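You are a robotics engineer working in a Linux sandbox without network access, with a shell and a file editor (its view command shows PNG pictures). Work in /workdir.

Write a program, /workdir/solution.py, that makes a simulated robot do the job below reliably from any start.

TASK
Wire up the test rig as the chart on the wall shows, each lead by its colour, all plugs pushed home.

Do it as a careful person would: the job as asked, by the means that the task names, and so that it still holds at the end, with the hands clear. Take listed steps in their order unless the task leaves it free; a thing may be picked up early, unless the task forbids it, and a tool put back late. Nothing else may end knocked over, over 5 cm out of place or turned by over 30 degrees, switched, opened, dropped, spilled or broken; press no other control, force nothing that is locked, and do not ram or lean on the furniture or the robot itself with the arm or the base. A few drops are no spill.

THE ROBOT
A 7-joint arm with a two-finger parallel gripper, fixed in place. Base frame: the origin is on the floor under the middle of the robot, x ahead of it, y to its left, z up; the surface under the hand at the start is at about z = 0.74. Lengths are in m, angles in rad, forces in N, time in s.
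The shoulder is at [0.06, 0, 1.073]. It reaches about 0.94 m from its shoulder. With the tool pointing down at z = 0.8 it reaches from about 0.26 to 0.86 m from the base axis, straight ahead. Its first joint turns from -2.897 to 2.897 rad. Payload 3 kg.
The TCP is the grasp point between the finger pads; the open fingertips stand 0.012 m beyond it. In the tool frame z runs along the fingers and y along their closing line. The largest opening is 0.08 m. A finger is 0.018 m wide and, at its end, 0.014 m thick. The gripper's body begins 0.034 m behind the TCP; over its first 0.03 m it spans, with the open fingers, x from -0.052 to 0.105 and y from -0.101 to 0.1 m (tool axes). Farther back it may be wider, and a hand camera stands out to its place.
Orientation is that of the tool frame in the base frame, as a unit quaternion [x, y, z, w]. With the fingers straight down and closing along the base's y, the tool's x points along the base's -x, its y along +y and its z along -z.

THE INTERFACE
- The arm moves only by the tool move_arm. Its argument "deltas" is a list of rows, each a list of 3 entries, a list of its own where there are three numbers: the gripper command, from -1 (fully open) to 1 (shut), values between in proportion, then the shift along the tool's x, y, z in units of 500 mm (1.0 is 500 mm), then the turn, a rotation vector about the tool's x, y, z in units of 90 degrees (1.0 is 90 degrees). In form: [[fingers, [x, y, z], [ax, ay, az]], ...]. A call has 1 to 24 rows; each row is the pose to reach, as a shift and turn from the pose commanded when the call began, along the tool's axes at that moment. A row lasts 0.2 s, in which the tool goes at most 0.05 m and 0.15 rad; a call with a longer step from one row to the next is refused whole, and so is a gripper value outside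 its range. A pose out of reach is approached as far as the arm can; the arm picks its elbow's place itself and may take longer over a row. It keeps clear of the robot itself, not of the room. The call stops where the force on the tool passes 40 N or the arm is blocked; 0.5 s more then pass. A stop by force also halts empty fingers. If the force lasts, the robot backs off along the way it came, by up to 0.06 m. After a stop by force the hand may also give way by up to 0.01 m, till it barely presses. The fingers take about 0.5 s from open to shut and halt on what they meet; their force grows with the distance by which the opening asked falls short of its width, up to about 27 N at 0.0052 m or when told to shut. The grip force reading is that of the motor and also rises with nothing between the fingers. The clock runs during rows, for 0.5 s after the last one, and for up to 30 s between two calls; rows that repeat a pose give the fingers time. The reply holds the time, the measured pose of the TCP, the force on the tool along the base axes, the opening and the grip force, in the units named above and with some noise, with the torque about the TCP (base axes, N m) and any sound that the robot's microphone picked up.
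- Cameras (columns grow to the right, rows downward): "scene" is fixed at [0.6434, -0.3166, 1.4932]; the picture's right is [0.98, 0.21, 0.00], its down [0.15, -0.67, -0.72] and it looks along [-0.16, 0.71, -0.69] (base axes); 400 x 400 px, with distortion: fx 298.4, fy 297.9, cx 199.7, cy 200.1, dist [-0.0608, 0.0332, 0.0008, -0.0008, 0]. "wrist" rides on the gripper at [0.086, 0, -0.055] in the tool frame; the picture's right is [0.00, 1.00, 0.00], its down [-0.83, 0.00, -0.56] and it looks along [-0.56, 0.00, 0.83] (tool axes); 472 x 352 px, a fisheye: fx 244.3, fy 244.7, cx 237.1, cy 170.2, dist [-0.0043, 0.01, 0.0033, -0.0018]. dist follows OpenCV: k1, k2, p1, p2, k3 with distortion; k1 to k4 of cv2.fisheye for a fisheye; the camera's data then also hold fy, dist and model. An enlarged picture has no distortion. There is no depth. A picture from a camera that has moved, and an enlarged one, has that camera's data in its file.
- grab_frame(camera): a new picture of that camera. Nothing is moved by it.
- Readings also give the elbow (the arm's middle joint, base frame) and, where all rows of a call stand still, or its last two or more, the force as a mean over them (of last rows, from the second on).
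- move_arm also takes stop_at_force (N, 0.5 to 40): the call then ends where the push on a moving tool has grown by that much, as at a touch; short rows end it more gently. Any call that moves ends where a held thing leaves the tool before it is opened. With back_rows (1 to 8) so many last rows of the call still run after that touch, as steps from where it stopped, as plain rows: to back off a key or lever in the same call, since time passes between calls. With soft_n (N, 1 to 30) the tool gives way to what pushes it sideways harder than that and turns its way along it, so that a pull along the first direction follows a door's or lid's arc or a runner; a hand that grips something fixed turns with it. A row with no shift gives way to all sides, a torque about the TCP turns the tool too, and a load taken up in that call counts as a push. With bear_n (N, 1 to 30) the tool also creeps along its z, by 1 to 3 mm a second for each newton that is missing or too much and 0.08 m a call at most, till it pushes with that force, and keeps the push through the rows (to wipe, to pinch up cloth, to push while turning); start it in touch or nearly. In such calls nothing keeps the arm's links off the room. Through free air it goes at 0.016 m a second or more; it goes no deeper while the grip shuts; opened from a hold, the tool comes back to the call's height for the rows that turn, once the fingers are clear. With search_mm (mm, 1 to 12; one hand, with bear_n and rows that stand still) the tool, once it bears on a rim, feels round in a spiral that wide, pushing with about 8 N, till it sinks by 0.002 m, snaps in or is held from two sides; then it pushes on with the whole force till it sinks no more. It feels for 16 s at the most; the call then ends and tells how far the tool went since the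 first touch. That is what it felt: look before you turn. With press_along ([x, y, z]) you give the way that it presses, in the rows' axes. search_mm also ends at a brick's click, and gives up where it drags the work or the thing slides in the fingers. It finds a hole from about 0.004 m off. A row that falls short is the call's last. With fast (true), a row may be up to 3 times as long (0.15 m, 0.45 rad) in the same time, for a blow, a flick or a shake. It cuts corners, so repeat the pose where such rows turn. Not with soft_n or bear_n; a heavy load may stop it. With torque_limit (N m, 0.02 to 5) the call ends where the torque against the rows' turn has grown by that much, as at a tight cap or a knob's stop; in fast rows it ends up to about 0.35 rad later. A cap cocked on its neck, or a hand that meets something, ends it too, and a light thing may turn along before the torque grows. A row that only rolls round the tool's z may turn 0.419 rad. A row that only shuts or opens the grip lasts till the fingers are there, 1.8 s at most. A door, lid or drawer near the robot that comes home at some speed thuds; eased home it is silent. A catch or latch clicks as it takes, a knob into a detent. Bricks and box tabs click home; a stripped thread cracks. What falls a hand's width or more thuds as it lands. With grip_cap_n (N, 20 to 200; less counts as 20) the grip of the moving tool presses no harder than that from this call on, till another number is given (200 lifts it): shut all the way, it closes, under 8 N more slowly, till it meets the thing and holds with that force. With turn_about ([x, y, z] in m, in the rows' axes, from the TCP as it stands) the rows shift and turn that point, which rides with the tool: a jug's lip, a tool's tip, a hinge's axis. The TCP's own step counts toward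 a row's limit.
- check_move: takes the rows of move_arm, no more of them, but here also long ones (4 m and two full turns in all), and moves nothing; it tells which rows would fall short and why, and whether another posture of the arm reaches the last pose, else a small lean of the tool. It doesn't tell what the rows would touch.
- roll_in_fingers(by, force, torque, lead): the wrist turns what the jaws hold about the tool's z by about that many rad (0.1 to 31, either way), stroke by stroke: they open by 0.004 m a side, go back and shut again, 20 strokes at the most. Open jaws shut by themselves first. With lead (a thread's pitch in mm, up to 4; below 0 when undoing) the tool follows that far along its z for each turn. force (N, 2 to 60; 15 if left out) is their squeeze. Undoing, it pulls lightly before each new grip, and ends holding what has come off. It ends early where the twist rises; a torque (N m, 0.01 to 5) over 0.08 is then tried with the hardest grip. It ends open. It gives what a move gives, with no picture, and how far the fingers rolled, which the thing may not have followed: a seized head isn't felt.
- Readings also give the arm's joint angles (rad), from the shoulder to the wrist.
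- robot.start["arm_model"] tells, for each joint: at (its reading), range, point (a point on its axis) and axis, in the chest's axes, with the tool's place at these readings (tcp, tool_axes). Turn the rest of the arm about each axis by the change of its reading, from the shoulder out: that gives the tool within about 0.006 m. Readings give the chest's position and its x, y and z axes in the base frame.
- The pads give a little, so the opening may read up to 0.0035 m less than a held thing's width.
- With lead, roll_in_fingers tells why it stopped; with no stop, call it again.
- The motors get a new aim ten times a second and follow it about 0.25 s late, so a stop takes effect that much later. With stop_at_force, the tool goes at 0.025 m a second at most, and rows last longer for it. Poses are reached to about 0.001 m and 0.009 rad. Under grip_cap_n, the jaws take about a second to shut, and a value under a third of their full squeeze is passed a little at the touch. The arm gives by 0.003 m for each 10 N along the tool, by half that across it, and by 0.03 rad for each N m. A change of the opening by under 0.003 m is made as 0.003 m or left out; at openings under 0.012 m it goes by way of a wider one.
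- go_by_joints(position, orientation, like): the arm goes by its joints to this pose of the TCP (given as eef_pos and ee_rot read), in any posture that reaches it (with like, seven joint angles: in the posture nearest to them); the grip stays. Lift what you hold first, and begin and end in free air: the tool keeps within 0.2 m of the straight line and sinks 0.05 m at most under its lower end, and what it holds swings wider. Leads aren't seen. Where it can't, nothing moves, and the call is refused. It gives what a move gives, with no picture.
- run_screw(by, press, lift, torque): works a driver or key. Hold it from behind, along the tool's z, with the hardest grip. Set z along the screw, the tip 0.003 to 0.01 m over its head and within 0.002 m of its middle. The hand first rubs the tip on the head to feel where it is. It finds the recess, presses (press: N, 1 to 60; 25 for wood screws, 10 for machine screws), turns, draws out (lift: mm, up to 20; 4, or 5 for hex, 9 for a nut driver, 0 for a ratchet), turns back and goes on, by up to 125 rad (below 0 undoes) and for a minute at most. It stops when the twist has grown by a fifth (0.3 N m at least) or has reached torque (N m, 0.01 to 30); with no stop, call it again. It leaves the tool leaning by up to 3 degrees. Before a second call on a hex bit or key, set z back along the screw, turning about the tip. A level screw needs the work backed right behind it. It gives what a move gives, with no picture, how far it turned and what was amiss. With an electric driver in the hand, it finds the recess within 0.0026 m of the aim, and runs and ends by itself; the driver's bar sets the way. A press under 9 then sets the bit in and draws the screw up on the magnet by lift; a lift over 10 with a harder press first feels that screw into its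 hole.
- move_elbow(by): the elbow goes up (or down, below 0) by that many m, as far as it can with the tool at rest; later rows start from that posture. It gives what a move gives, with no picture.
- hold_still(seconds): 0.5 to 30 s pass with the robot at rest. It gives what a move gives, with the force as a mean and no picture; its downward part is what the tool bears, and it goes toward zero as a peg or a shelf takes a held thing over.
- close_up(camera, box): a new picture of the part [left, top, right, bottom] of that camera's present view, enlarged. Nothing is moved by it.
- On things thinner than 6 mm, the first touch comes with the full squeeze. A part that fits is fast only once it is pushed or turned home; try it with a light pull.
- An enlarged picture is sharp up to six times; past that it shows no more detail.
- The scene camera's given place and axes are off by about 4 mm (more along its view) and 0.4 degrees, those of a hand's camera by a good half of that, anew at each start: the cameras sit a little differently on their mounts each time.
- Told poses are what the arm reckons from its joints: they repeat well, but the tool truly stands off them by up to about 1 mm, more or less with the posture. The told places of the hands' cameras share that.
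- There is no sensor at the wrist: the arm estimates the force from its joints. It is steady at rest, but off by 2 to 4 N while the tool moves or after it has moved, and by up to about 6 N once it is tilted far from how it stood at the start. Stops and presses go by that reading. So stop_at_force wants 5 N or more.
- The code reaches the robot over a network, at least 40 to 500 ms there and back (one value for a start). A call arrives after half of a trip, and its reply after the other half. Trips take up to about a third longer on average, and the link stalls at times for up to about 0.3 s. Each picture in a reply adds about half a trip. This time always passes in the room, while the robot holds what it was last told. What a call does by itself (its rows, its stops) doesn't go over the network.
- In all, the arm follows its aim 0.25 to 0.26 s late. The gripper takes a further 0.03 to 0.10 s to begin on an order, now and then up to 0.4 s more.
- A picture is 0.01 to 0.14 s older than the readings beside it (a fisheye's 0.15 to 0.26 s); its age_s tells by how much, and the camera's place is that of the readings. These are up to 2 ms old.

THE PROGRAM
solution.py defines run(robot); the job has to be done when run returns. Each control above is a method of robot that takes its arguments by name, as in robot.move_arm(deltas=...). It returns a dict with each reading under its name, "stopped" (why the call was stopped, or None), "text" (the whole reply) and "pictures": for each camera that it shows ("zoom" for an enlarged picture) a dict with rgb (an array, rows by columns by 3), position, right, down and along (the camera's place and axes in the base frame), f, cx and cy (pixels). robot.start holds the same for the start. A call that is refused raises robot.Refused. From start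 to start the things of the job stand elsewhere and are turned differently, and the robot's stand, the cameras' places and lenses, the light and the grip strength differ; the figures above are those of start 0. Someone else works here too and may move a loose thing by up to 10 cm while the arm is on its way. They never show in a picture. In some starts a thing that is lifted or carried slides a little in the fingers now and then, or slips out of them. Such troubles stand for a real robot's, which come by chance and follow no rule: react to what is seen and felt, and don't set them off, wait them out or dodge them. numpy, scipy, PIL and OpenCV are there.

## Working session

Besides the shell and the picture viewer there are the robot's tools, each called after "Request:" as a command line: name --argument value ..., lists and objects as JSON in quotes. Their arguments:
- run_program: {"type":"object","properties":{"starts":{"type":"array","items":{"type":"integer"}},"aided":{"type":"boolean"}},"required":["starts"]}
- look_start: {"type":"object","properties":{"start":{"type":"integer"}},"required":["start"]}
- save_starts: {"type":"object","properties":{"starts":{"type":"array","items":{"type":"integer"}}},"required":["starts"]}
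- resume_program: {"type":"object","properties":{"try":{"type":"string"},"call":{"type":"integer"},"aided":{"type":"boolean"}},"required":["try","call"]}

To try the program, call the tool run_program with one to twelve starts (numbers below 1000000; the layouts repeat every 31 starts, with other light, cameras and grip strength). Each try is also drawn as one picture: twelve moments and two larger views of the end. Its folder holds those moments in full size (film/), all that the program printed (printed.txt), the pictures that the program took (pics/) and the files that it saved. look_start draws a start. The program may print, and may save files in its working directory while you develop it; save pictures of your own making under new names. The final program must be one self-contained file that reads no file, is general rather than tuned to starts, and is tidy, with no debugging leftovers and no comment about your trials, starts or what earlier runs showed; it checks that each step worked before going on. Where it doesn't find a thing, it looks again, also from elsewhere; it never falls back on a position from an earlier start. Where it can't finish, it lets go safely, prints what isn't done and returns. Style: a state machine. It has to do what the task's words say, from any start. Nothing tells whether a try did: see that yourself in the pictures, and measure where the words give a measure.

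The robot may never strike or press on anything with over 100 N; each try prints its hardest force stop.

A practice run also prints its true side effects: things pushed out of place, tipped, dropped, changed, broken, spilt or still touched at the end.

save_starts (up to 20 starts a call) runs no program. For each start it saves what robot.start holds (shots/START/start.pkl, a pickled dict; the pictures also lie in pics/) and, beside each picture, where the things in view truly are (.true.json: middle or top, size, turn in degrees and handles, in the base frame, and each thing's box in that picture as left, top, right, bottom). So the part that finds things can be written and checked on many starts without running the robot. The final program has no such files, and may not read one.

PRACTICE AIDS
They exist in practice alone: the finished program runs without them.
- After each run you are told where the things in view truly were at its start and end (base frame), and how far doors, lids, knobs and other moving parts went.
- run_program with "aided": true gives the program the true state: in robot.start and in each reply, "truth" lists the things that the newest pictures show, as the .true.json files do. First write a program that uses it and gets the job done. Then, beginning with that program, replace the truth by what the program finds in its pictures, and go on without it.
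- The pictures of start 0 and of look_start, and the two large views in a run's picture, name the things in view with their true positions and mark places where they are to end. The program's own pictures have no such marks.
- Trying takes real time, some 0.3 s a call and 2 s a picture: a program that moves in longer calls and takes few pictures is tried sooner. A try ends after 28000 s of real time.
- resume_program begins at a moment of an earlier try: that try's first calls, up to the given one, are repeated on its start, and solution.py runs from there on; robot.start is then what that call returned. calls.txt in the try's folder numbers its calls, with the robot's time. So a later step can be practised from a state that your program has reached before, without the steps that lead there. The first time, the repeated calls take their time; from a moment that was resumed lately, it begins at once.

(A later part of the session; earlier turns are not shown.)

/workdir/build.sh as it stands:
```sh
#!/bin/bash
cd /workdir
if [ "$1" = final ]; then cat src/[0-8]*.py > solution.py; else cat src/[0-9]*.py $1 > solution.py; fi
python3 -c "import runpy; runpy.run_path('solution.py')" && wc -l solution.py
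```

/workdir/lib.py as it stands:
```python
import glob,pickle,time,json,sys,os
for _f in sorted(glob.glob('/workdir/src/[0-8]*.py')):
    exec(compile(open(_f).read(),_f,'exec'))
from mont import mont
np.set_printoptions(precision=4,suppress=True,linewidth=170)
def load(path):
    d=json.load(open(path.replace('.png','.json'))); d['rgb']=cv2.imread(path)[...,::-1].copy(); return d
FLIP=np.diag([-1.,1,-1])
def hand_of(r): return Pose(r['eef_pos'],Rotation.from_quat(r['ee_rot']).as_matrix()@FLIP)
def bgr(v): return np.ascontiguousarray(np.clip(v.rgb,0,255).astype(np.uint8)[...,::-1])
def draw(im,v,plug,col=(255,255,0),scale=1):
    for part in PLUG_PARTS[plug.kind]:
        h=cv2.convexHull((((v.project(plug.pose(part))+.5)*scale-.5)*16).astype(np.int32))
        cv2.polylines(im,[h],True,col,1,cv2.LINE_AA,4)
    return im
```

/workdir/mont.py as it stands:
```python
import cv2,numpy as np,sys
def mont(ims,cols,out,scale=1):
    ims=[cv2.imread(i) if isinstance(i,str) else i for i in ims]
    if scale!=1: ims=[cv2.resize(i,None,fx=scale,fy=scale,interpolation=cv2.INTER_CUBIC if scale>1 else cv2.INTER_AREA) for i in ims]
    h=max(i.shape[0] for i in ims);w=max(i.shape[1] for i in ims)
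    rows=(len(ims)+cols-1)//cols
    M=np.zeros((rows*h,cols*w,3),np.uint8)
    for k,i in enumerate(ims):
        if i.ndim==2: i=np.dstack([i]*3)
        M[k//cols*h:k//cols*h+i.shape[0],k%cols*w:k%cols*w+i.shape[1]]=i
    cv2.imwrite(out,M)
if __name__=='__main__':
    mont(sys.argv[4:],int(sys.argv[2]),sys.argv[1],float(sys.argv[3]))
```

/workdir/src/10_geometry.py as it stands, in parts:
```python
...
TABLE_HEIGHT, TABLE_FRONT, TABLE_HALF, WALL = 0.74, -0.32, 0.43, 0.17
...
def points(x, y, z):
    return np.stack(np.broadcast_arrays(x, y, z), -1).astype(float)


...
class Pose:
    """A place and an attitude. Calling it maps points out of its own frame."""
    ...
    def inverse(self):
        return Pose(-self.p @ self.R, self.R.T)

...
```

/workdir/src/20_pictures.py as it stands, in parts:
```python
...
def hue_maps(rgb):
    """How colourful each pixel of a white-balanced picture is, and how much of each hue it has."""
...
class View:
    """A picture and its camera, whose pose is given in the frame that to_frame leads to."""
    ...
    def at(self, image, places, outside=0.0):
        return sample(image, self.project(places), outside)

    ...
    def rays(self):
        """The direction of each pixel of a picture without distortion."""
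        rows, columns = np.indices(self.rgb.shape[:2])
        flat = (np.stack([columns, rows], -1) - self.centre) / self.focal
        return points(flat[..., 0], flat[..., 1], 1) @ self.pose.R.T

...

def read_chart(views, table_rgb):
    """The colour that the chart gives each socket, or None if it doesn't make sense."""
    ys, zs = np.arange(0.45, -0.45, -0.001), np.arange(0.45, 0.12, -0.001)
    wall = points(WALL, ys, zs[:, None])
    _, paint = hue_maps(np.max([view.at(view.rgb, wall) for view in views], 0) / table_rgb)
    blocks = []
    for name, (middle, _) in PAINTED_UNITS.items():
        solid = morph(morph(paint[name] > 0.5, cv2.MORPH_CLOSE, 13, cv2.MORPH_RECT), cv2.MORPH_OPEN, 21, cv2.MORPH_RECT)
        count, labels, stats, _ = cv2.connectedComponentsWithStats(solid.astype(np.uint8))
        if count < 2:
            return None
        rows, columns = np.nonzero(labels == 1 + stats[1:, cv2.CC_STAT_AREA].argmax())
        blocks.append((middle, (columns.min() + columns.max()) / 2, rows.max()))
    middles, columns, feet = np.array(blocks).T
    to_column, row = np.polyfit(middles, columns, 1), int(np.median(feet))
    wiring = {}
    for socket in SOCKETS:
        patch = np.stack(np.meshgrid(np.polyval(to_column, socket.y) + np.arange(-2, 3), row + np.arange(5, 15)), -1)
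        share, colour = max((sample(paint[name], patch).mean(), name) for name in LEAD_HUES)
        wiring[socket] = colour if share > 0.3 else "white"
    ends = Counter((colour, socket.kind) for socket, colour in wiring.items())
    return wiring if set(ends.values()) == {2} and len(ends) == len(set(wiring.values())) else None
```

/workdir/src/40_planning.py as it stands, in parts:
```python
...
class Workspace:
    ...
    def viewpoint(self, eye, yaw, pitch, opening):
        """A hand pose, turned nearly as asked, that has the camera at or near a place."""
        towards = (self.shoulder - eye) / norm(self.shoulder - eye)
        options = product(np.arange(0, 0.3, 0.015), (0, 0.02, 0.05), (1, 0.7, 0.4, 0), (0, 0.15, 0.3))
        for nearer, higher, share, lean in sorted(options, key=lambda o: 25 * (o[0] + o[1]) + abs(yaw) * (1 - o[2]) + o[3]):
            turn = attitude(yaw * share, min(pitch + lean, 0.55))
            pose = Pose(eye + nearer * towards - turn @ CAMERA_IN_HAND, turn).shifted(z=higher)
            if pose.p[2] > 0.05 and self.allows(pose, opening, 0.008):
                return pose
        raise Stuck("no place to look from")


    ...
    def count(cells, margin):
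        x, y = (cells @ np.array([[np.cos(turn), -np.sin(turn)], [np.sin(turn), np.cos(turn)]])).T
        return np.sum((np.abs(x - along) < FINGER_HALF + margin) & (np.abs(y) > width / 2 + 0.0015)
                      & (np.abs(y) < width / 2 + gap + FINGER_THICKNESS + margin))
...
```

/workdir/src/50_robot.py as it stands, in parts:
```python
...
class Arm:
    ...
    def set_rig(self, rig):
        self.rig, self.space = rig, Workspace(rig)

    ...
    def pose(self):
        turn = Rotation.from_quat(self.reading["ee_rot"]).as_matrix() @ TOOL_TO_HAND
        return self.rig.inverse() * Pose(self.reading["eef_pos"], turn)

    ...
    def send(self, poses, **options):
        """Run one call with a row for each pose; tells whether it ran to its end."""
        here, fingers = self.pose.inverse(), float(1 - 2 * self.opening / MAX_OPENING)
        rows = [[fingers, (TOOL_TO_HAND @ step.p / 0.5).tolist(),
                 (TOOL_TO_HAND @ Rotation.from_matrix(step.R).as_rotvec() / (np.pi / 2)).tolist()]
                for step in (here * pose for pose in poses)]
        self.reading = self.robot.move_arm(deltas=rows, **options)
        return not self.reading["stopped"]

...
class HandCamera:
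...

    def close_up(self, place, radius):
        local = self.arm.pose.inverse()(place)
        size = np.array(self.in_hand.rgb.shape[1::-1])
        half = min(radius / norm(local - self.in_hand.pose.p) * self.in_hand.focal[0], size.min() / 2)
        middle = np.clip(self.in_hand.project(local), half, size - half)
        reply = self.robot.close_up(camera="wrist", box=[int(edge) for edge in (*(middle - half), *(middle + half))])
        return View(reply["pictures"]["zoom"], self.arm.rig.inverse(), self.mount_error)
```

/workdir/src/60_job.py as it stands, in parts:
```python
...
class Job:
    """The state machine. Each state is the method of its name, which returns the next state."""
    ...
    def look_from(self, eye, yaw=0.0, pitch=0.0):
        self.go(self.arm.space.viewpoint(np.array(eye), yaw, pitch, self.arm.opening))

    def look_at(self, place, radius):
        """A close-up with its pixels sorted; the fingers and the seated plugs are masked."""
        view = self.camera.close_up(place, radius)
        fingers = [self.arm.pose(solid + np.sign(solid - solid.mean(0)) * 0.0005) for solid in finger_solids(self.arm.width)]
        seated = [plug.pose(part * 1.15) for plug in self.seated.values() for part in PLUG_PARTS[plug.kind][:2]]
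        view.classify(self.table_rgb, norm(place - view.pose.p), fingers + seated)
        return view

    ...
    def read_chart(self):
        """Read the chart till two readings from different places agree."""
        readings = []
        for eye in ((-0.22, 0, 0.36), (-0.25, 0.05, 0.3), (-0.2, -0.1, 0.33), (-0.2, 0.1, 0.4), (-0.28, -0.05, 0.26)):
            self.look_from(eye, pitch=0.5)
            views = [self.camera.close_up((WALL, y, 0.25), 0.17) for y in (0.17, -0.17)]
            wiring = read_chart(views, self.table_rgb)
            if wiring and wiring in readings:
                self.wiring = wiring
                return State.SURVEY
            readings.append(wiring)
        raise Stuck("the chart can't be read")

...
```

Request:
run_program --starts '[0]'

```text
start 0: the program ran to its end; ended at 131 s after 122 calls; force stops 0; side effects: none; picture: runs/009_start0/film.png
truly, at the start (base frame, m): green lead middle [0.204, 0.539, 0.744]; green plug middle [0.272, 0.622, 0.745], turned -53.0 degrees; green plug middle [0.303, 0.58, 0.746], turned -53.0 degrees; purple lead middle [0.277, 0.557, 0.742]; purple plug middle [0.37, 0.611, 0.745], turned -74.0 degrees; purple plug middle [0.385, 0.561, 0.745], turned -74.0 degrees; orange lead middle [0.333, 0.367, 0.742]; orange plug middle [0.404, 0.447, 0.745], turned -56.0 degrees; orange plug middle [0.433, 0.404, 0.745], turned -56.0 degrees; red lead middle [0.431, 0.357, 0.742]; red plug middle [0.499, 0.442, 0.745], turned -60.0 degrees; red plug middle [0.525, 0.397, 0.745], turned -60.0 degrees; yellow lead middle [0.525, 0.31, 0.742]; yellow plug middle [0.621, 0.356, 0.745], turned -79.0 degrees; yellow plug middle [0.631, 0.305, 0.745], turned -79.0 degrees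; blue lead middle [0.67, 0.165, 0.742]
truly, at the end (base frame, m): green lead middle [0.204, 0.539, 0.744]; green plug middle [0.272, 0.622, 0.745], turned -53.0 degrees; green plug middle [0.303, 0.58, 0.746], turned -53.0 degrees; purple lead middle [0.277, 0.557, 0.742]; purple plug middle [0.37, 0.611, 0.745], turned -74.0 degrees; purple plug middle [0.385, 0.561, 0.745], turned -74.0 degrees; orange lead middle [0.333, 0.367, 0.742]; orange plug middle [0.404, 0.447, 0.745], turned -56.0 degrees; orange plug middle [0.433, 0.404, 0.745], turned -56.0 degrees; red lead middle [0.431, 0.357, 0.742]; red plug middle [0.499, 0.442, 0.745], turned -60.0 degrees; red plug middle [0.525, 0.397, 0.745], turned -60.0 degrees; yellow lead middle [0.53, 0.309, 0.747]; yellow plug middle [0.612, 0.395, 0.763], turned -45.0 degrees; yellow plug middle [0.631, 0.305, 0.745], turned -72.0 degrees; blue lead middle [0.728, 0.137, 0.752]
[122] Not done: purple plug into socket 1 from the left; purple plug into socket 2 from the left; green plug into socket 3 from the left; red plug into socket 4 from the left; green plug into socket 5 from the left; red plug into socket 6 from the left; orange plug into socket 7 from the left; orange plug into socket 9 from the left; yellow plug into socket 10 from the left; white plug into socket 11 from the left; white plug into socket 13 from the left.
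t=131 real=132 cpu=11 calls=122
```

```bash
cd /workdir && cat runs/009_start0/debug.txt | cut -c1-190; ls -la runs/009_start0; wc -l src/*
```

```text
[0] t=0 find_rig
   rig [582.6 433.6 740. ] [43.9  0.   0. ]
[1] t=0 calibrate
   mount [-3.5 -4.8 -3.9] [105.7 103.4 102.4]
[9] t=6 measure_rig
   rig [591.9 426.2 740.3] [44.9  0.   0. ]
[25] t=23 read_chart
[37] t=31 survey
   -> blue [ -27.6 -238.8    6.9] [-10.3   4.9   2.4] m=0.74 socket 11 others 13 []
[41] t=33 inspect
   plug blue [ -28. -240.    5.] [-12.1   0.1   0. ] m=0.96
   grasp [ -30.  -239.6   14. ] [-12.1   0.    0. ] hold [ 2.  0. -9.] [0.  0.1 0. ] gap 4.0 final True cost 8
[43] t=37 grip
     fit 45 blue [ -28.5 -239.1    5. ] [-12.3   0.1   0. ] m=0.96 d [-0.6  0.7 -0. ] [-0.2  0.   0. ]
   hold [ 1.8  0.  -8.8] [0.  0.1 0. ] w 0.0122
[50] t=47 lift
     fit 52 blue [ -38.3 -239.1   41.9] [-12.1  -0.6   0.4] m=0.86 d [ 0.2 -0.3 -0. ] [ 0.  -0.6 -0. ]
   hold [ 2.  -0.3 -8.8] [ 0.  -0.5 -0. ] w 0.0122
[52] t=48 carry
     fit 55 blue [ -38.2 -249.4   23.1] [ 0.2  0.7 -0.2] m=0.86 d [0.1 0.3 0. ] [-0.   0.5 -0. ]
   hold [ 2.  -0.  -8.8] [ 0.   0.1 -0. ] w 0.0122
   hole [0. 0. 0.] home [ -14.  -250.    31.8] [-0.  -0.1  0. ]
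[55] t=52 push
     mv 56 [ -25.3 -250.    31.6] [ 0.2 -0.1 -0.1] F [0.5 1.6 0.4] w 0.0122  []
     mv 57 [ -24.5 -250.1   31.7] [ 0.2 -0.1 -0.1] F [0.8 1.6 0.5] w 0.0122  []
     mv 58 [ -13.5 -250.1   31.7] [-0.1 -0.5  0.5] F [-19.2   6.2   5.7] w 0.0122  ['heard: snap']
     mv 59 [ -13.5 -249.9   31.7] [-0.2 -0.3  0.4] F [-4.2  1.7  1.4] w 0.0122  []
[59] t=57 release
     fit 62 blue [ -11.1 -250.4   23. ] [-0.   0.1  0. ] m=0.86 d [ 0.9 -0.4  0. ] [-0.   0.1  0. ]
[62] t=60 survey
   -> yellow [-33.  -68.9   9.3] [-34.6   6.6 -12.1] m=0.91 socket 7 others 12 []
[66] t=63 inspect
   plug yellow [-33.  -68.9   5.5] [-33.9   0.1  -0. ] m=0.94
   grasp [-38.9 -65.   16.6] [-33.9  24.    0. ] hold [  2.   0. -13.] [  0.  -23.9   0. ] gap 4.0 final True cost 10
[68] t=66 grip
     fit 70 yellow [-33.  -69.3   5.5] [-34.2  -0.2  -0. ] m=0.86 d [ 0.2 -0.3 -0. ] [-0.3 -0.3 -0. ]
   hold [  2.5   0.  -12.7] [  0.  -23.9   0. ] w 0.0172
[75] t=76 lift
     fit 77 yellow [-34.3 -70.3  42.2] [-34.4  -0.7   0. ] m=0.74 d [ 0.1 -0.4 -0.4] [ 0.  -0.8  0. ]
     fit 77 yellow [-34.6 -70.1  42.1] [-34.4  -2.    0. ] m=0.74 d [-0.3 -0.4 -0.5] [ 0.  -2.1  0. ]
   hold [  2.   -0.4 -13. ] [  0. -26.   0.] w 0.0172
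[77] t=77 carry
     fit 80 yellow [-38.  -36.5  23. ] [ 0.1  1.7 -0.2] m=0.88 d [ 1.   0.1 -0. ] [ 0.   1.6 -0. ]
   hold [  2.9  -0.3 -13.5] [  0.  -24.4   0. ] w 0.0172
   hole [0. 0. 0.] home [-20.2 -36.7  34.1] [-0.  24.4  0. ]
[80] t=81 push
     mv 81 [-31.6 -36.8  34.3] [-0.1 24.3 -0. ] F [0.5 2.3 0.3] w 0.0172  []
     mv 82 [-31.7 -36.9  34.4] [-0.1 24.3 -0. ] F [0.5 2.3 0.3] w 0.0172  []
     mv 83 [-30.2 -36.6  33.5] [-0.1 24.3 -0. ] F [0.4 1.1 0.3] w 0.0172  []
     mv 84 [-19.9 -36.7  33.9] [-0.2 23.9  0.2] F [-17.    1.4   5.7] w 0.0172  ['heard: snap']
     mv 85 [-19.8 -36.7  33.9] [-0.1 23.7  0.1] F [-21.4   1.5   7. ] w 0.0172  []
     mv 86 [-19.9 -36.7  33.7] [-0.  24.1  0. ] F [-5.2  0.3  2.6] w 0.0172  []
[86] t=89 release
     fit 89 yellow [-11.7 -37.1  23. ] [ 0. -0. -0.] m=0.90 d [ 0.3 -0.1  0. ] [ 0. -0. -0.]
[89] t=91 survey
   -> blue [ -37.3 -289.3    6.9] [-7.6  3.2 -0.1] m=0.70 socket 13 others 11 []
[93] t=94 inspect
   plug blue [ -37.1 -290.3    5. ] [-8.   0.1  0. ] m=0.96
   grasp [ -39.  -290.1   14. ] [-8.  0.  0.] hold [ 2.  0. -9.] [0.  0.1 0. ] gap 4.0 final True cost 8
[95] t=98 grip
     fit 97 blue [ -38.3 -291.     5. ] [-8.1  0.   0. ] m=0.95 d [-1.1 -0.8 -0. ] [-0.2 -0.1 -0. ]
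   hold [ 1.9  0.  -9.1] [0.  0.1 0. ] w 0.0122
[102] t=107 lift
     fit 104 blue [ -39.2 -290.7   41.9] [-8.4 -1.1  0.1] m=0.87 d [-0.9 -0.3 -0.2] [ 0.  -1.3 -0. ]
   hold [ 1.  -0.3 -9.3] [ 0.  -1.2 -0. ] w 0.0122
[104] t=108 carry
     fit 107 blue [ -38.4 -354.7   23.5] [ 0.4  0.8 -0.1] m=0.94 d [ 0.1 -0.   0. ] [ 0.   1.1 -0. ]
   hold [ 1.1 -0.3 -9.3] [ 0.1 -0.1 -0. ] w 0.0122
   hole [ 0.  -0.1 -0.2] home [ -13.1 -354.9   32.1] [-0.1  0.1  0. ]
[107] t=112 push
     mv 108 [ -23.4 -354.2   31.5] [-0.2  0.4  0.2] F [-0.5  2.2  1.4] w 0.0122  []
     mv 109 [ -23.5 -355.2   32.9] [ 0.3 -0.1  0. ] F [-0.1  1.8 -0.7] w 0.0122  []
     mv 110 [ -23.3 -355.2   31.9] [-0.2 -0.1  0. ] F [-0.6  1.5  0.3] w 0.0122  []
     mv 111 [ -13.1 -355.1   31.9] [-0.1 -0.3 -0. ] F [-22.4   7.    6.3] w 0.0122  ['heard: snap']
     mv 112 [ -13.1 -355.    31.8] [-0.1  0.2 -0.2] F [-1.6 -0.1  0.5] w 0.0122  []
[112] t=119 release
     fit 115 blue [ -10.9 -355.3   23. ] [0.  0.1 0. ] m=0.85 d [ 1.1 -0.3  0. ] [0.  0.1 0. ]
[115] t=121 survey
[115] t=121 verify
     fit 117 yellow [-11.8 -36.7  23. ] [ 0.  0. -0.] m=0.84 d [0.2 0.3 0. ] [ 0.  0. -0.]
     fit 119 blue [ -11.  -250.1   23. ] [0.  0.1 0. ] m=0.85 d [ 1.  -0.1  0. ] [0.  0.1 0. ]
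     fit 121 blue [ -12.9 -356.1   23. ] [0. 0. 0.] m=0.85 d [-0.9 -1.1 -0. ] [0. 0. 0.]
[121] t=127 park
!! Not done: purple plug into socket 1 from the left; purple plug into socket 2 from the left; green plug into socket 3 from the left; red plug into socket 4 from the left; green plug into s
total 3412
drwxr-xr-x  4 agent agent    4096 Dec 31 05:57 .
drwxr-xr-x 12 agent agent    4096 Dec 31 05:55 ..
-rw-r--r--  1 agent agent  176013 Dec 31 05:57 a_states.pkl
-rw-r--r--  1 agent agent    2354 Jan  1  1970 calls.txt
-rw-r--r--  1 agent agent    5339 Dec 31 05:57 debug.txt
drwxr-xr-x  2 agent agent    4096 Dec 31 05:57 film
-rw-r--r--  1 agent agent 1179032 Jan  1  1970 film.png
-rw-r--r--  1 agent agent 2033220 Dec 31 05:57 log00.pkl
drwxr-xr-x  2 agent agent    4096 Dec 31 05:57 pics
-rw-r--r--  1 agent agent     492 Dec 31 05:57 printed.txt
-rw-r--r--  1 agent agent   68103 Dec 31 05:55 solution.py
  166 src/10_geometry.py
  247 src/20_pictures.py
  208 src/30_plugs.py
  181 src/40_planning.py
   88 src/50_robot.py
  378 src/60_job.py
   74 src/90_debug.py
 1342 total
```

View /workdir/runs/009_start0/film.png

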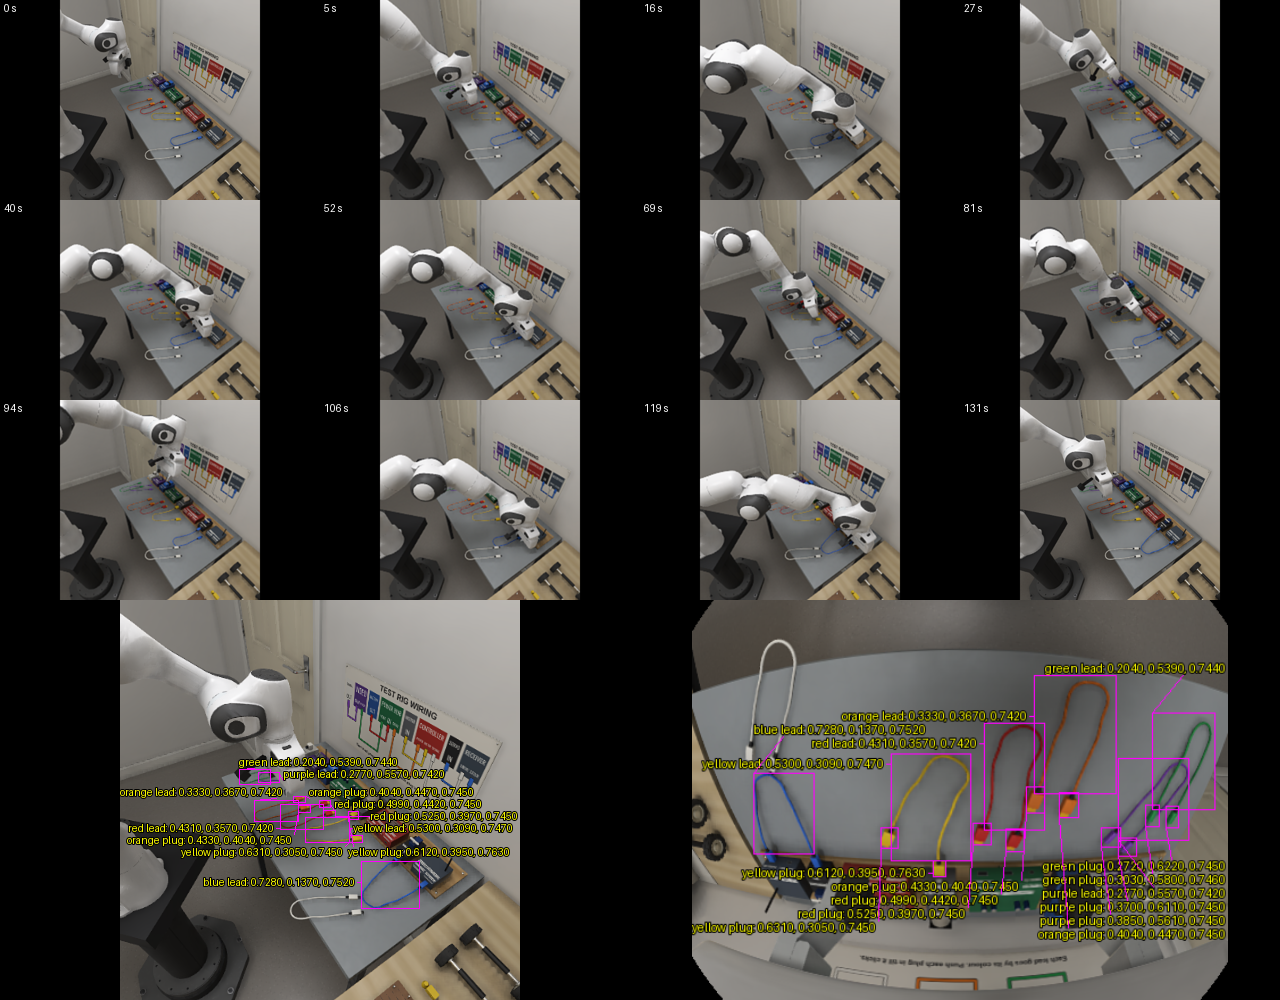

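```bash
cd /workdir && ./build.sh
```

```text
1342 solution.py
```

Request:
run_program --starts '[1,2,14]'

```text
start 1: the program ran to its end; ended at 42 s after 40 calls; force stops 0; side effects: none; picture: runs/010_start1/film.png
truly, at the start (base frame, m): green lead middle [0.061, 0.534, 0.742]; green plug middle [0.129, 0.617, 0.745], turned -53.0 degrees; green plug middle [0.16, 0.575, 0.745], turned -53.0 degrees; purple lead middle [0.211, 0.611, 0.742]; purple plug middle [0.243, 0.717, 0.745], turned -40.0 degrees; purple plug middle [0.283, 0.684, 0.745], turned -40.0 degrees; orange lead middle [0.306, 0.468, 0.742]; orange plug middle [0.341, 0.567, 0.745], turned -29.0 degrees; orange plug middle [0.387, 0.541, 0.745], turned -29.0 degrees; red lead middle [0.368, 0.378, 0.742]; red plug middle [0.365, 0.485, 0.745], turned -12.0 degrees; red plug middle [0.416, 0.474, 0.745], turned -12.0 degrees; yellow lead middle [0.425, 0.409, 0.742]; yellow plug middle [0.466, 0.506, 0.745], turned -76.0 degrees; yellow plug middle [0.479, 0.456, 0.745], turned -76.0 degrees; blue lead middle [0.521, 0.233, 0.742]
truly, at the end (base frame, m): green lead middle [0.061, 0.534, 0.742]; green plug middle [0.129, 0.617, 0.745], turned -53.0 degrees; green plug middle [0.16, 0.575, 0.745], turned -53.0 degrees; purple lead middle [0.211, 0.611, 0.742]; purple plug middle [0.243, 0.717, 0.745], turned -40.0 degrees; purple plug middle [0.283, 0.684, 0.745], turned -40.0 degrees; orange lead middle [0.306, 0.468, 0.742]; orange plug middle [0.341, 0.567, 0.745], turned -29.0 degrees; orange plug middle [0.387, 0.541, 0.745], turned -29.0 degrees; red lead middle [0.368, 0.378, 0.742]; red plug middle [0.365, 0.485, 0.745], turned -12.0 degrees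; red plug middle [0.416, 0.474, 0.745], turned -12.0 degrees; yellow lead middle [0.425, 0.409, 0.742]; yellow plug middle [0.466, 0.506, 0.745], turned -76.0 degrees; yellow plug middle [0.479, 0.456, 0.745], turned -76.0 degrees; blue lead middle [0.521, 0.233, 0.742]
[40] Stopped in READ_CHART: the chart can't be read
[40] Not done: no lead is plugged in.
t=41 real=43 cpu=4 calls=40

start 2: the program ran to its end; ended at 38 s after 40 calls; force stops 0; side effects: none; picture: runs/010_start2/film.png
truly, at the start (base frame, m): green lead middle [0.213, 0.586, 0.742]; green plug middle [0.294, 0.657, 0.745], turned -63.0 degrees; green plug middle [0.318, 0.611, 0.745], turned -63.0 degrees; purple lead middle [0.328, 0.523, 0.742]; purple plug middle [0.395, 0.607, 0.745], turned -53.0 degrees; purple plug middle [0.426, 0.565, 0.745], turned -53.0 degrees; orange lead middle [0.414, 0.468, 0.742]; orange plug middle [0.505, 0.523, 0.745], turned -73.0 degrees; orange plug middle [0.521, 0.474, 0.745], turned -73.0 degrees; red lead middle [0.51, 0.347, 0.742]; red plug middle [0.556, 0.443, 0.745], turned -40.0 degrees; red plug middle [0.596, 0.41, 0.745], turned -40.0 degrees; yellow lead middle [0.437, 0.254, 0.743]; yellow plug middle [0.501, 0.341, 0.746], turned -51.0 degrees; yellow plug middle [0.532, 0.299, 0.745], turned -50.0 degrees; blue lead middle [0.569, 0.258, 0.742]
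truly, at the end (base frame, m): green lead middle [0.213, 0.586, 0.742]; green plug middle [0.294, 0.657, 0.745], turned -63.0 degrees; green plug middle [0.318, 0.611, 0.745], turned -63.0 degrees; purple lead middle [0.328, 0.523, 0.742]; purple plug middle [0.395, 0.607, 0.745], turned -53.0 degrees; purple plug middle [0.426, 0.565, 0.745], turned -53.0 degrees; orange lead middle [0.414, 0.468, 0.742]; orange plug middle [0.505, 0.523, 0.745], turned -73.0 degrees; orange plug middle [0.521, 0.474, 0.745], turned -73.0 degrees; red lead middle [0.51, 0.347, 0.742]; red plug middle [0.556, 0.443, 0.745], turned -40.0 degrees; red plug middle [0.596, 0.41, 0.745], turned -40.0 degrees; yellow lead middle [0.437, 0.254, 0.743]; yellow plug middle [0.501, 0.341, 0.746], turned -51.0 degrees; yellow plug middle [0.532, 0.299, 0.745], turned -50.0 degrees; blue lead middle [0.569, 0.258, 0.742]
[40] Stopped in READ_CHART: the chart can't be read
[40] Not done: no lead is plugged in.
t=37 real=39 cpu=4 calls=40

start 14: the program ran to its end; ended at 34 s after 40 calls; force stops 0; side effects: none; picture: runs/010_start14/film.png
truly, at the start (base frame, m): green lead middle [0.625, 0.086, 0.742]; green plug middle [0.715, 0.142, 0.745], turned -69.0 degrees; green plug middle [0.733, 0.093, 0.745], turned -69.0 degrees; purple lead middle [0.553, 0.007, 0.743]; purple plug middle [0.646, 0.059, 0.745], turned -75.0 degrees; purple plug middle [0.661, 0.007, 0.746], turned -77.0 degrees; orange lead middle [0.642, -0.035, 0.744]; orange plug middle [0.748, -0.036, 0.745], turned -104.0 degrees; orange plug middle [0.737, -0.086, 0.745], turned -105.0 degrees; red lead middle [0.577, -0.089, 0.742]; red plug middle [0.683, -0.088, 0.745], turned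 -103.0 degrees; red plug middle [0.671, -0.139, 0.745], turned -103.0 degrees; yellow lead middle [0.57, -0.233, 0.742]; yellow plug middle [0.676, -0.239, 0.745], turned -108.0 degrees; yellow plug middle [0.66, -0.289, 0.745], turned -108.0 degrees; blue lead middle [0.488, -0.303, 0.742]
truly, at the end (base frame, m): green lead middle [0.625, 0.086, 0.742]; green plug middle [0.715, 0.142, 0.745], turned -69.0 degrees; green plug middle [0.733, 0.093, 0.745], turned -69.0 degrees; purple lead middle [0.553, 0.007, 0.743]; purple plug middle [0.646, 0.059, 0.745], turned -75.0 degrees; purple plug middle [0.661, 0.007, 0.746], turned -77.0 degrees; orange lead middle [0.642, -0.035, 0.744]; orange plug middle [0.748, -0.036, 0.745], turned -104.0 degrees; orange plug middle [0.737, -0.086, 0.745], turned -105.0 degrees; red lead middle [0.577, -0.089, 0.742]; red plug middle [0.683, -0.088, 0.745], turned -103.0 degrees; red plug middle [0.671, -0.139, 0.745], turned -103.0 degrees; yellow lead middle [0.57, -0.233, 0.742]; yellow plug middle [0.676, -0.239, 0.745], turned -108.0 degrees; yellow plug middle [0.66, -0.289, 0.745], turned -108.0 degrees; blue lead middle [0.488, -0.303, 0.742]
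[40] Stopped in READ_CHART: the chart can't be read
[40] Not done: no lead is plugged in.
t=34 real=37 cpu=4 calls=40
```

```bash
cd /workdir && cat >> lib.py <<'EOF'
def unplain(v):
    if isinstance(v,tuple) and v and isinstance(v[0],str) and v[0].startswith('#'):
        n=v[0][1:]
        if n=='Pose': return Pose(v[1],v[2])
        if n in('dict','Counter'): return eval(n)({unplain(k):unplain(x) for k,x in v[1]})
        try: return globals()[n](*[unplain(x) for x in v[1:]])
        except Exception: return None
    if isinstance(v,list): return [unplain(x) for x in v]
    return v
def unpack(r):
    r=dict(r)
    if r.get('pictures'): r['pictures']={c:dict(p,rgb=cv2.imdecode(np.frombuffer(p['rgb'],np.uint8),1)[...,::-1]) for c,p in r['pictures'].items()}
    return r
class Run:
    class Refused(Exception): pass
    def __init__(s,name):
        d=s.dir='runs/'+name
        st,s.states,s.fits=pickle.load(open(d+'/a_states.pkl','rb')); s.start=unpack(st)
        s.log=[x for f in sorted(glob.glob(d+'/log*.pkl')) for x in pickle.load(open(f,'rb'))]; s.i=0
    def __getattr__(s,name):
        def call(**kw):
            if name=='move_arm':
                if s.log[s.i][0]==name: s.i+=1
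                return s.reading(s.i)
            while s.log[s.i][0]!=name: s.i+=1
            s.j.arm.reading=s.reading(s.i)
            s.i+=1; return unpack(s.log[s.i-1][2])
        return call
    def reading(s,i): return ([s.start]+[l[2] for l in s.log[:i] if l[0]=='move_arm'])[-1]
    def job(s,i):
        n,name,v,rig,me,op=[x for x in s.states if x[0]<=i][-1]
        j=s.j=Job(s); vars(j).update({k:x for k,x in unplain(v).items() if k in vars(j)}); j.arm.set_rig(unplain(rig)); j.camera.mount_error=me; j.arm.opening=op; j.arm.reading=s.reading(i); s.i=i
        return j
    def view(s,i,place=None):
        """view of call number i (1-based)"""
        j=s.job(i-1); p=list(unpack(s.log[i-1][2])['pictures'].values())[0]
        v=View(p,j.arm.rig.inverse(),j.camera.mount_error)
        if j.table_rgb is None or s.log[i-1][0]!='close_up': return v
        if place is None:
            d=v.rays()[v.rgb.shape[0]//2,v.rgb.shape[1]//2]; place=v.pose.p+d*(v.pose.p[2]-.005)/max(-d[2],.2)
        return j.look_at(place,0.03)
    def show(s,a,b,cols=5,scale=0.7,out='v/a.png'):
        ims=[]
        for i in (range(a,b+1) if isinstance(a,int) else a):
            if i<=len(s.log) and s.log[i-1][0]!='move_arm':
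                v=s.view(i); im=bgr(v)
                for n,k,p in s.fits:
                    if n==i and unplain(p).match>.4: draw(im,v,unplain(p))
                cv2.putText(im,f"{i} {[x for x in s.states if x[0]<i][-1][1]}",(4,22),0,.7,(255,255,255),2); ims.append(im)
        mont(ims,min(cols,len(ims)),out,scale)
EOF
cat > t10.py <<'EOF'
from lib import *
ims=[]
for n in ('010_start1','010_start2','010_start14'):
    r=Run(n); j=r.job(25)
    for a in (27,30):
        vs=[r.view(a),r.view(a+1)]
        ys, zs = np.arange(0.45, -0.45, -0.001), np.arange(0.45, 0.12, -0.001)
        wall = points(WALL, ys, zs[:, None])
        ims.append(np.max([v.at(v.rgb, wall) for v in vs], 0).astype(np.uint8)[...,::-1])
mont(ims,2,'v/a.png')
EOF
python3 t10.py
```

```text
(no output)
```

View /workdir/v/a.png

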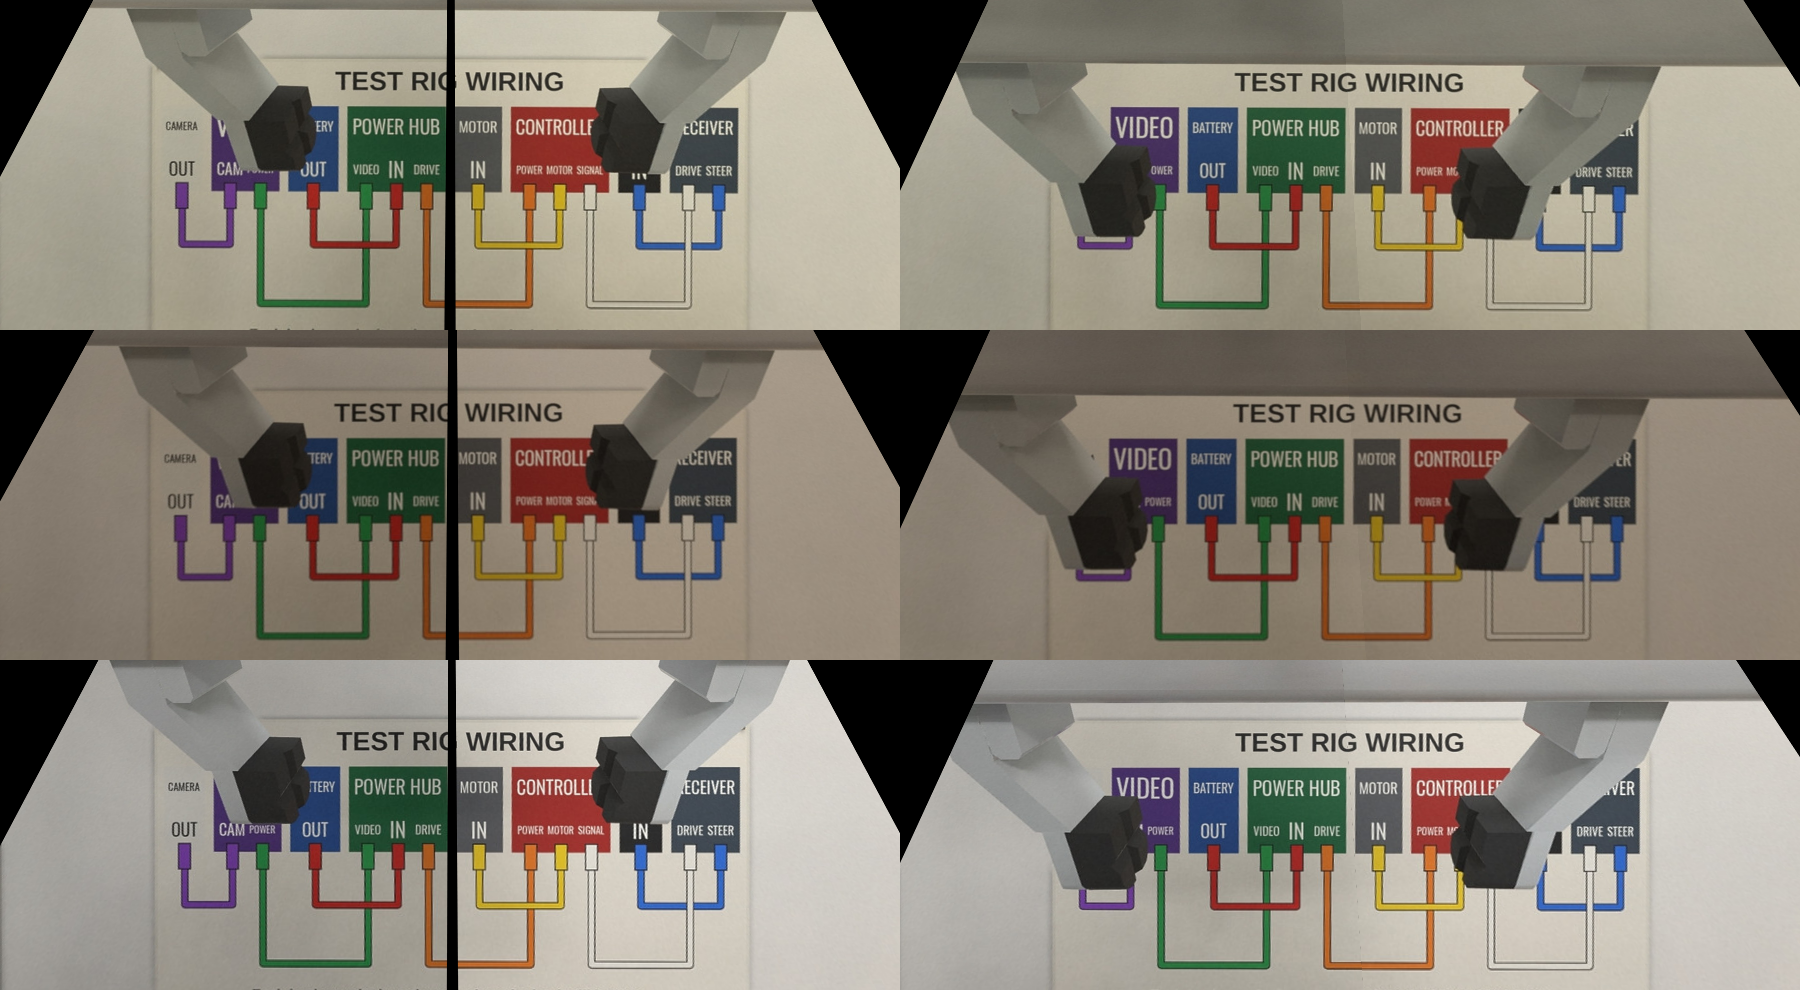

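```bash
cd /workdir && cat > ed.py <<'EOF'
import glob
def sub(a,b,n=1):
    hits=[f for f in glob.glob('/workdir/src/*.py') if a in open(f).read()]
    tot=sum(open(f).read().count(a) for f in hits)
    assert tot==n,(tot,a)
    for f in hits:
        s=open(f).read(); open(f,'w').write(s.replace(a,b))
def between(a,b,new):
    hits=[f for f in glob.glob('/workdir/src/[0-8]*.py') if a in open(f).read()]
    assert len(hits)==1,(hits,a)
    s=open(hits[0]).read(); assert s.count(a)==1,a
    i=s.index(a); k=s.index(b,i+1) if b else len(s); open(hits[0],'w').write(s[:i]+new+s[k:])
EOF
python3 - <<'EOF'
from ed import *
sub("def read_chart(views, table_rgb):","def read_chart(views):")
sub("""    _, paint = hue_maps(np.max([view.at(view.rgb, wall) for view in views], 0) / table_rgb)""","""    chart = np.max([view.at(view.rgb, wall) for view in views], 0)
    _, paint = hue_maps(1.5 * chart / (np.median(chart[:, np.abs(ys) < 0.35], (0, 1)) + 1))""")
sub("""((-0.22, 0, 0.36), (-0.25, 0.05, 0.3), (-0.2, -0.1, 0.33), (-0.2, 0.1, 0.4), (-0.28, -0.05, 0.26)):
            self.look_from(eye, pitch=0.5)
            views = [self.camera.close_up((WALL, y, 0.25), 0.17) for y in (0.17, -0.17)]
            wiring = read_chart(views, self.table_rgb)""","""((-0.2, 0.04, 0.33), (-0.2, -0.04, 0.35), (-0.17, -0.1, 0.33), (-0.17, 0.1, 0.37), (-0.22, 0, 0.3)):
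            self.look_from(eye, pitch=0.8)
            wiring = read_chart([self.camera.close_up((WALL, y, 0.27), 0.2) for y in (0.14, -0.14)])""")
sub("min(pitch + lean, 0.55)","pitch + lean")
EOF
./build.sh
```

```text
1342 solution.py
```

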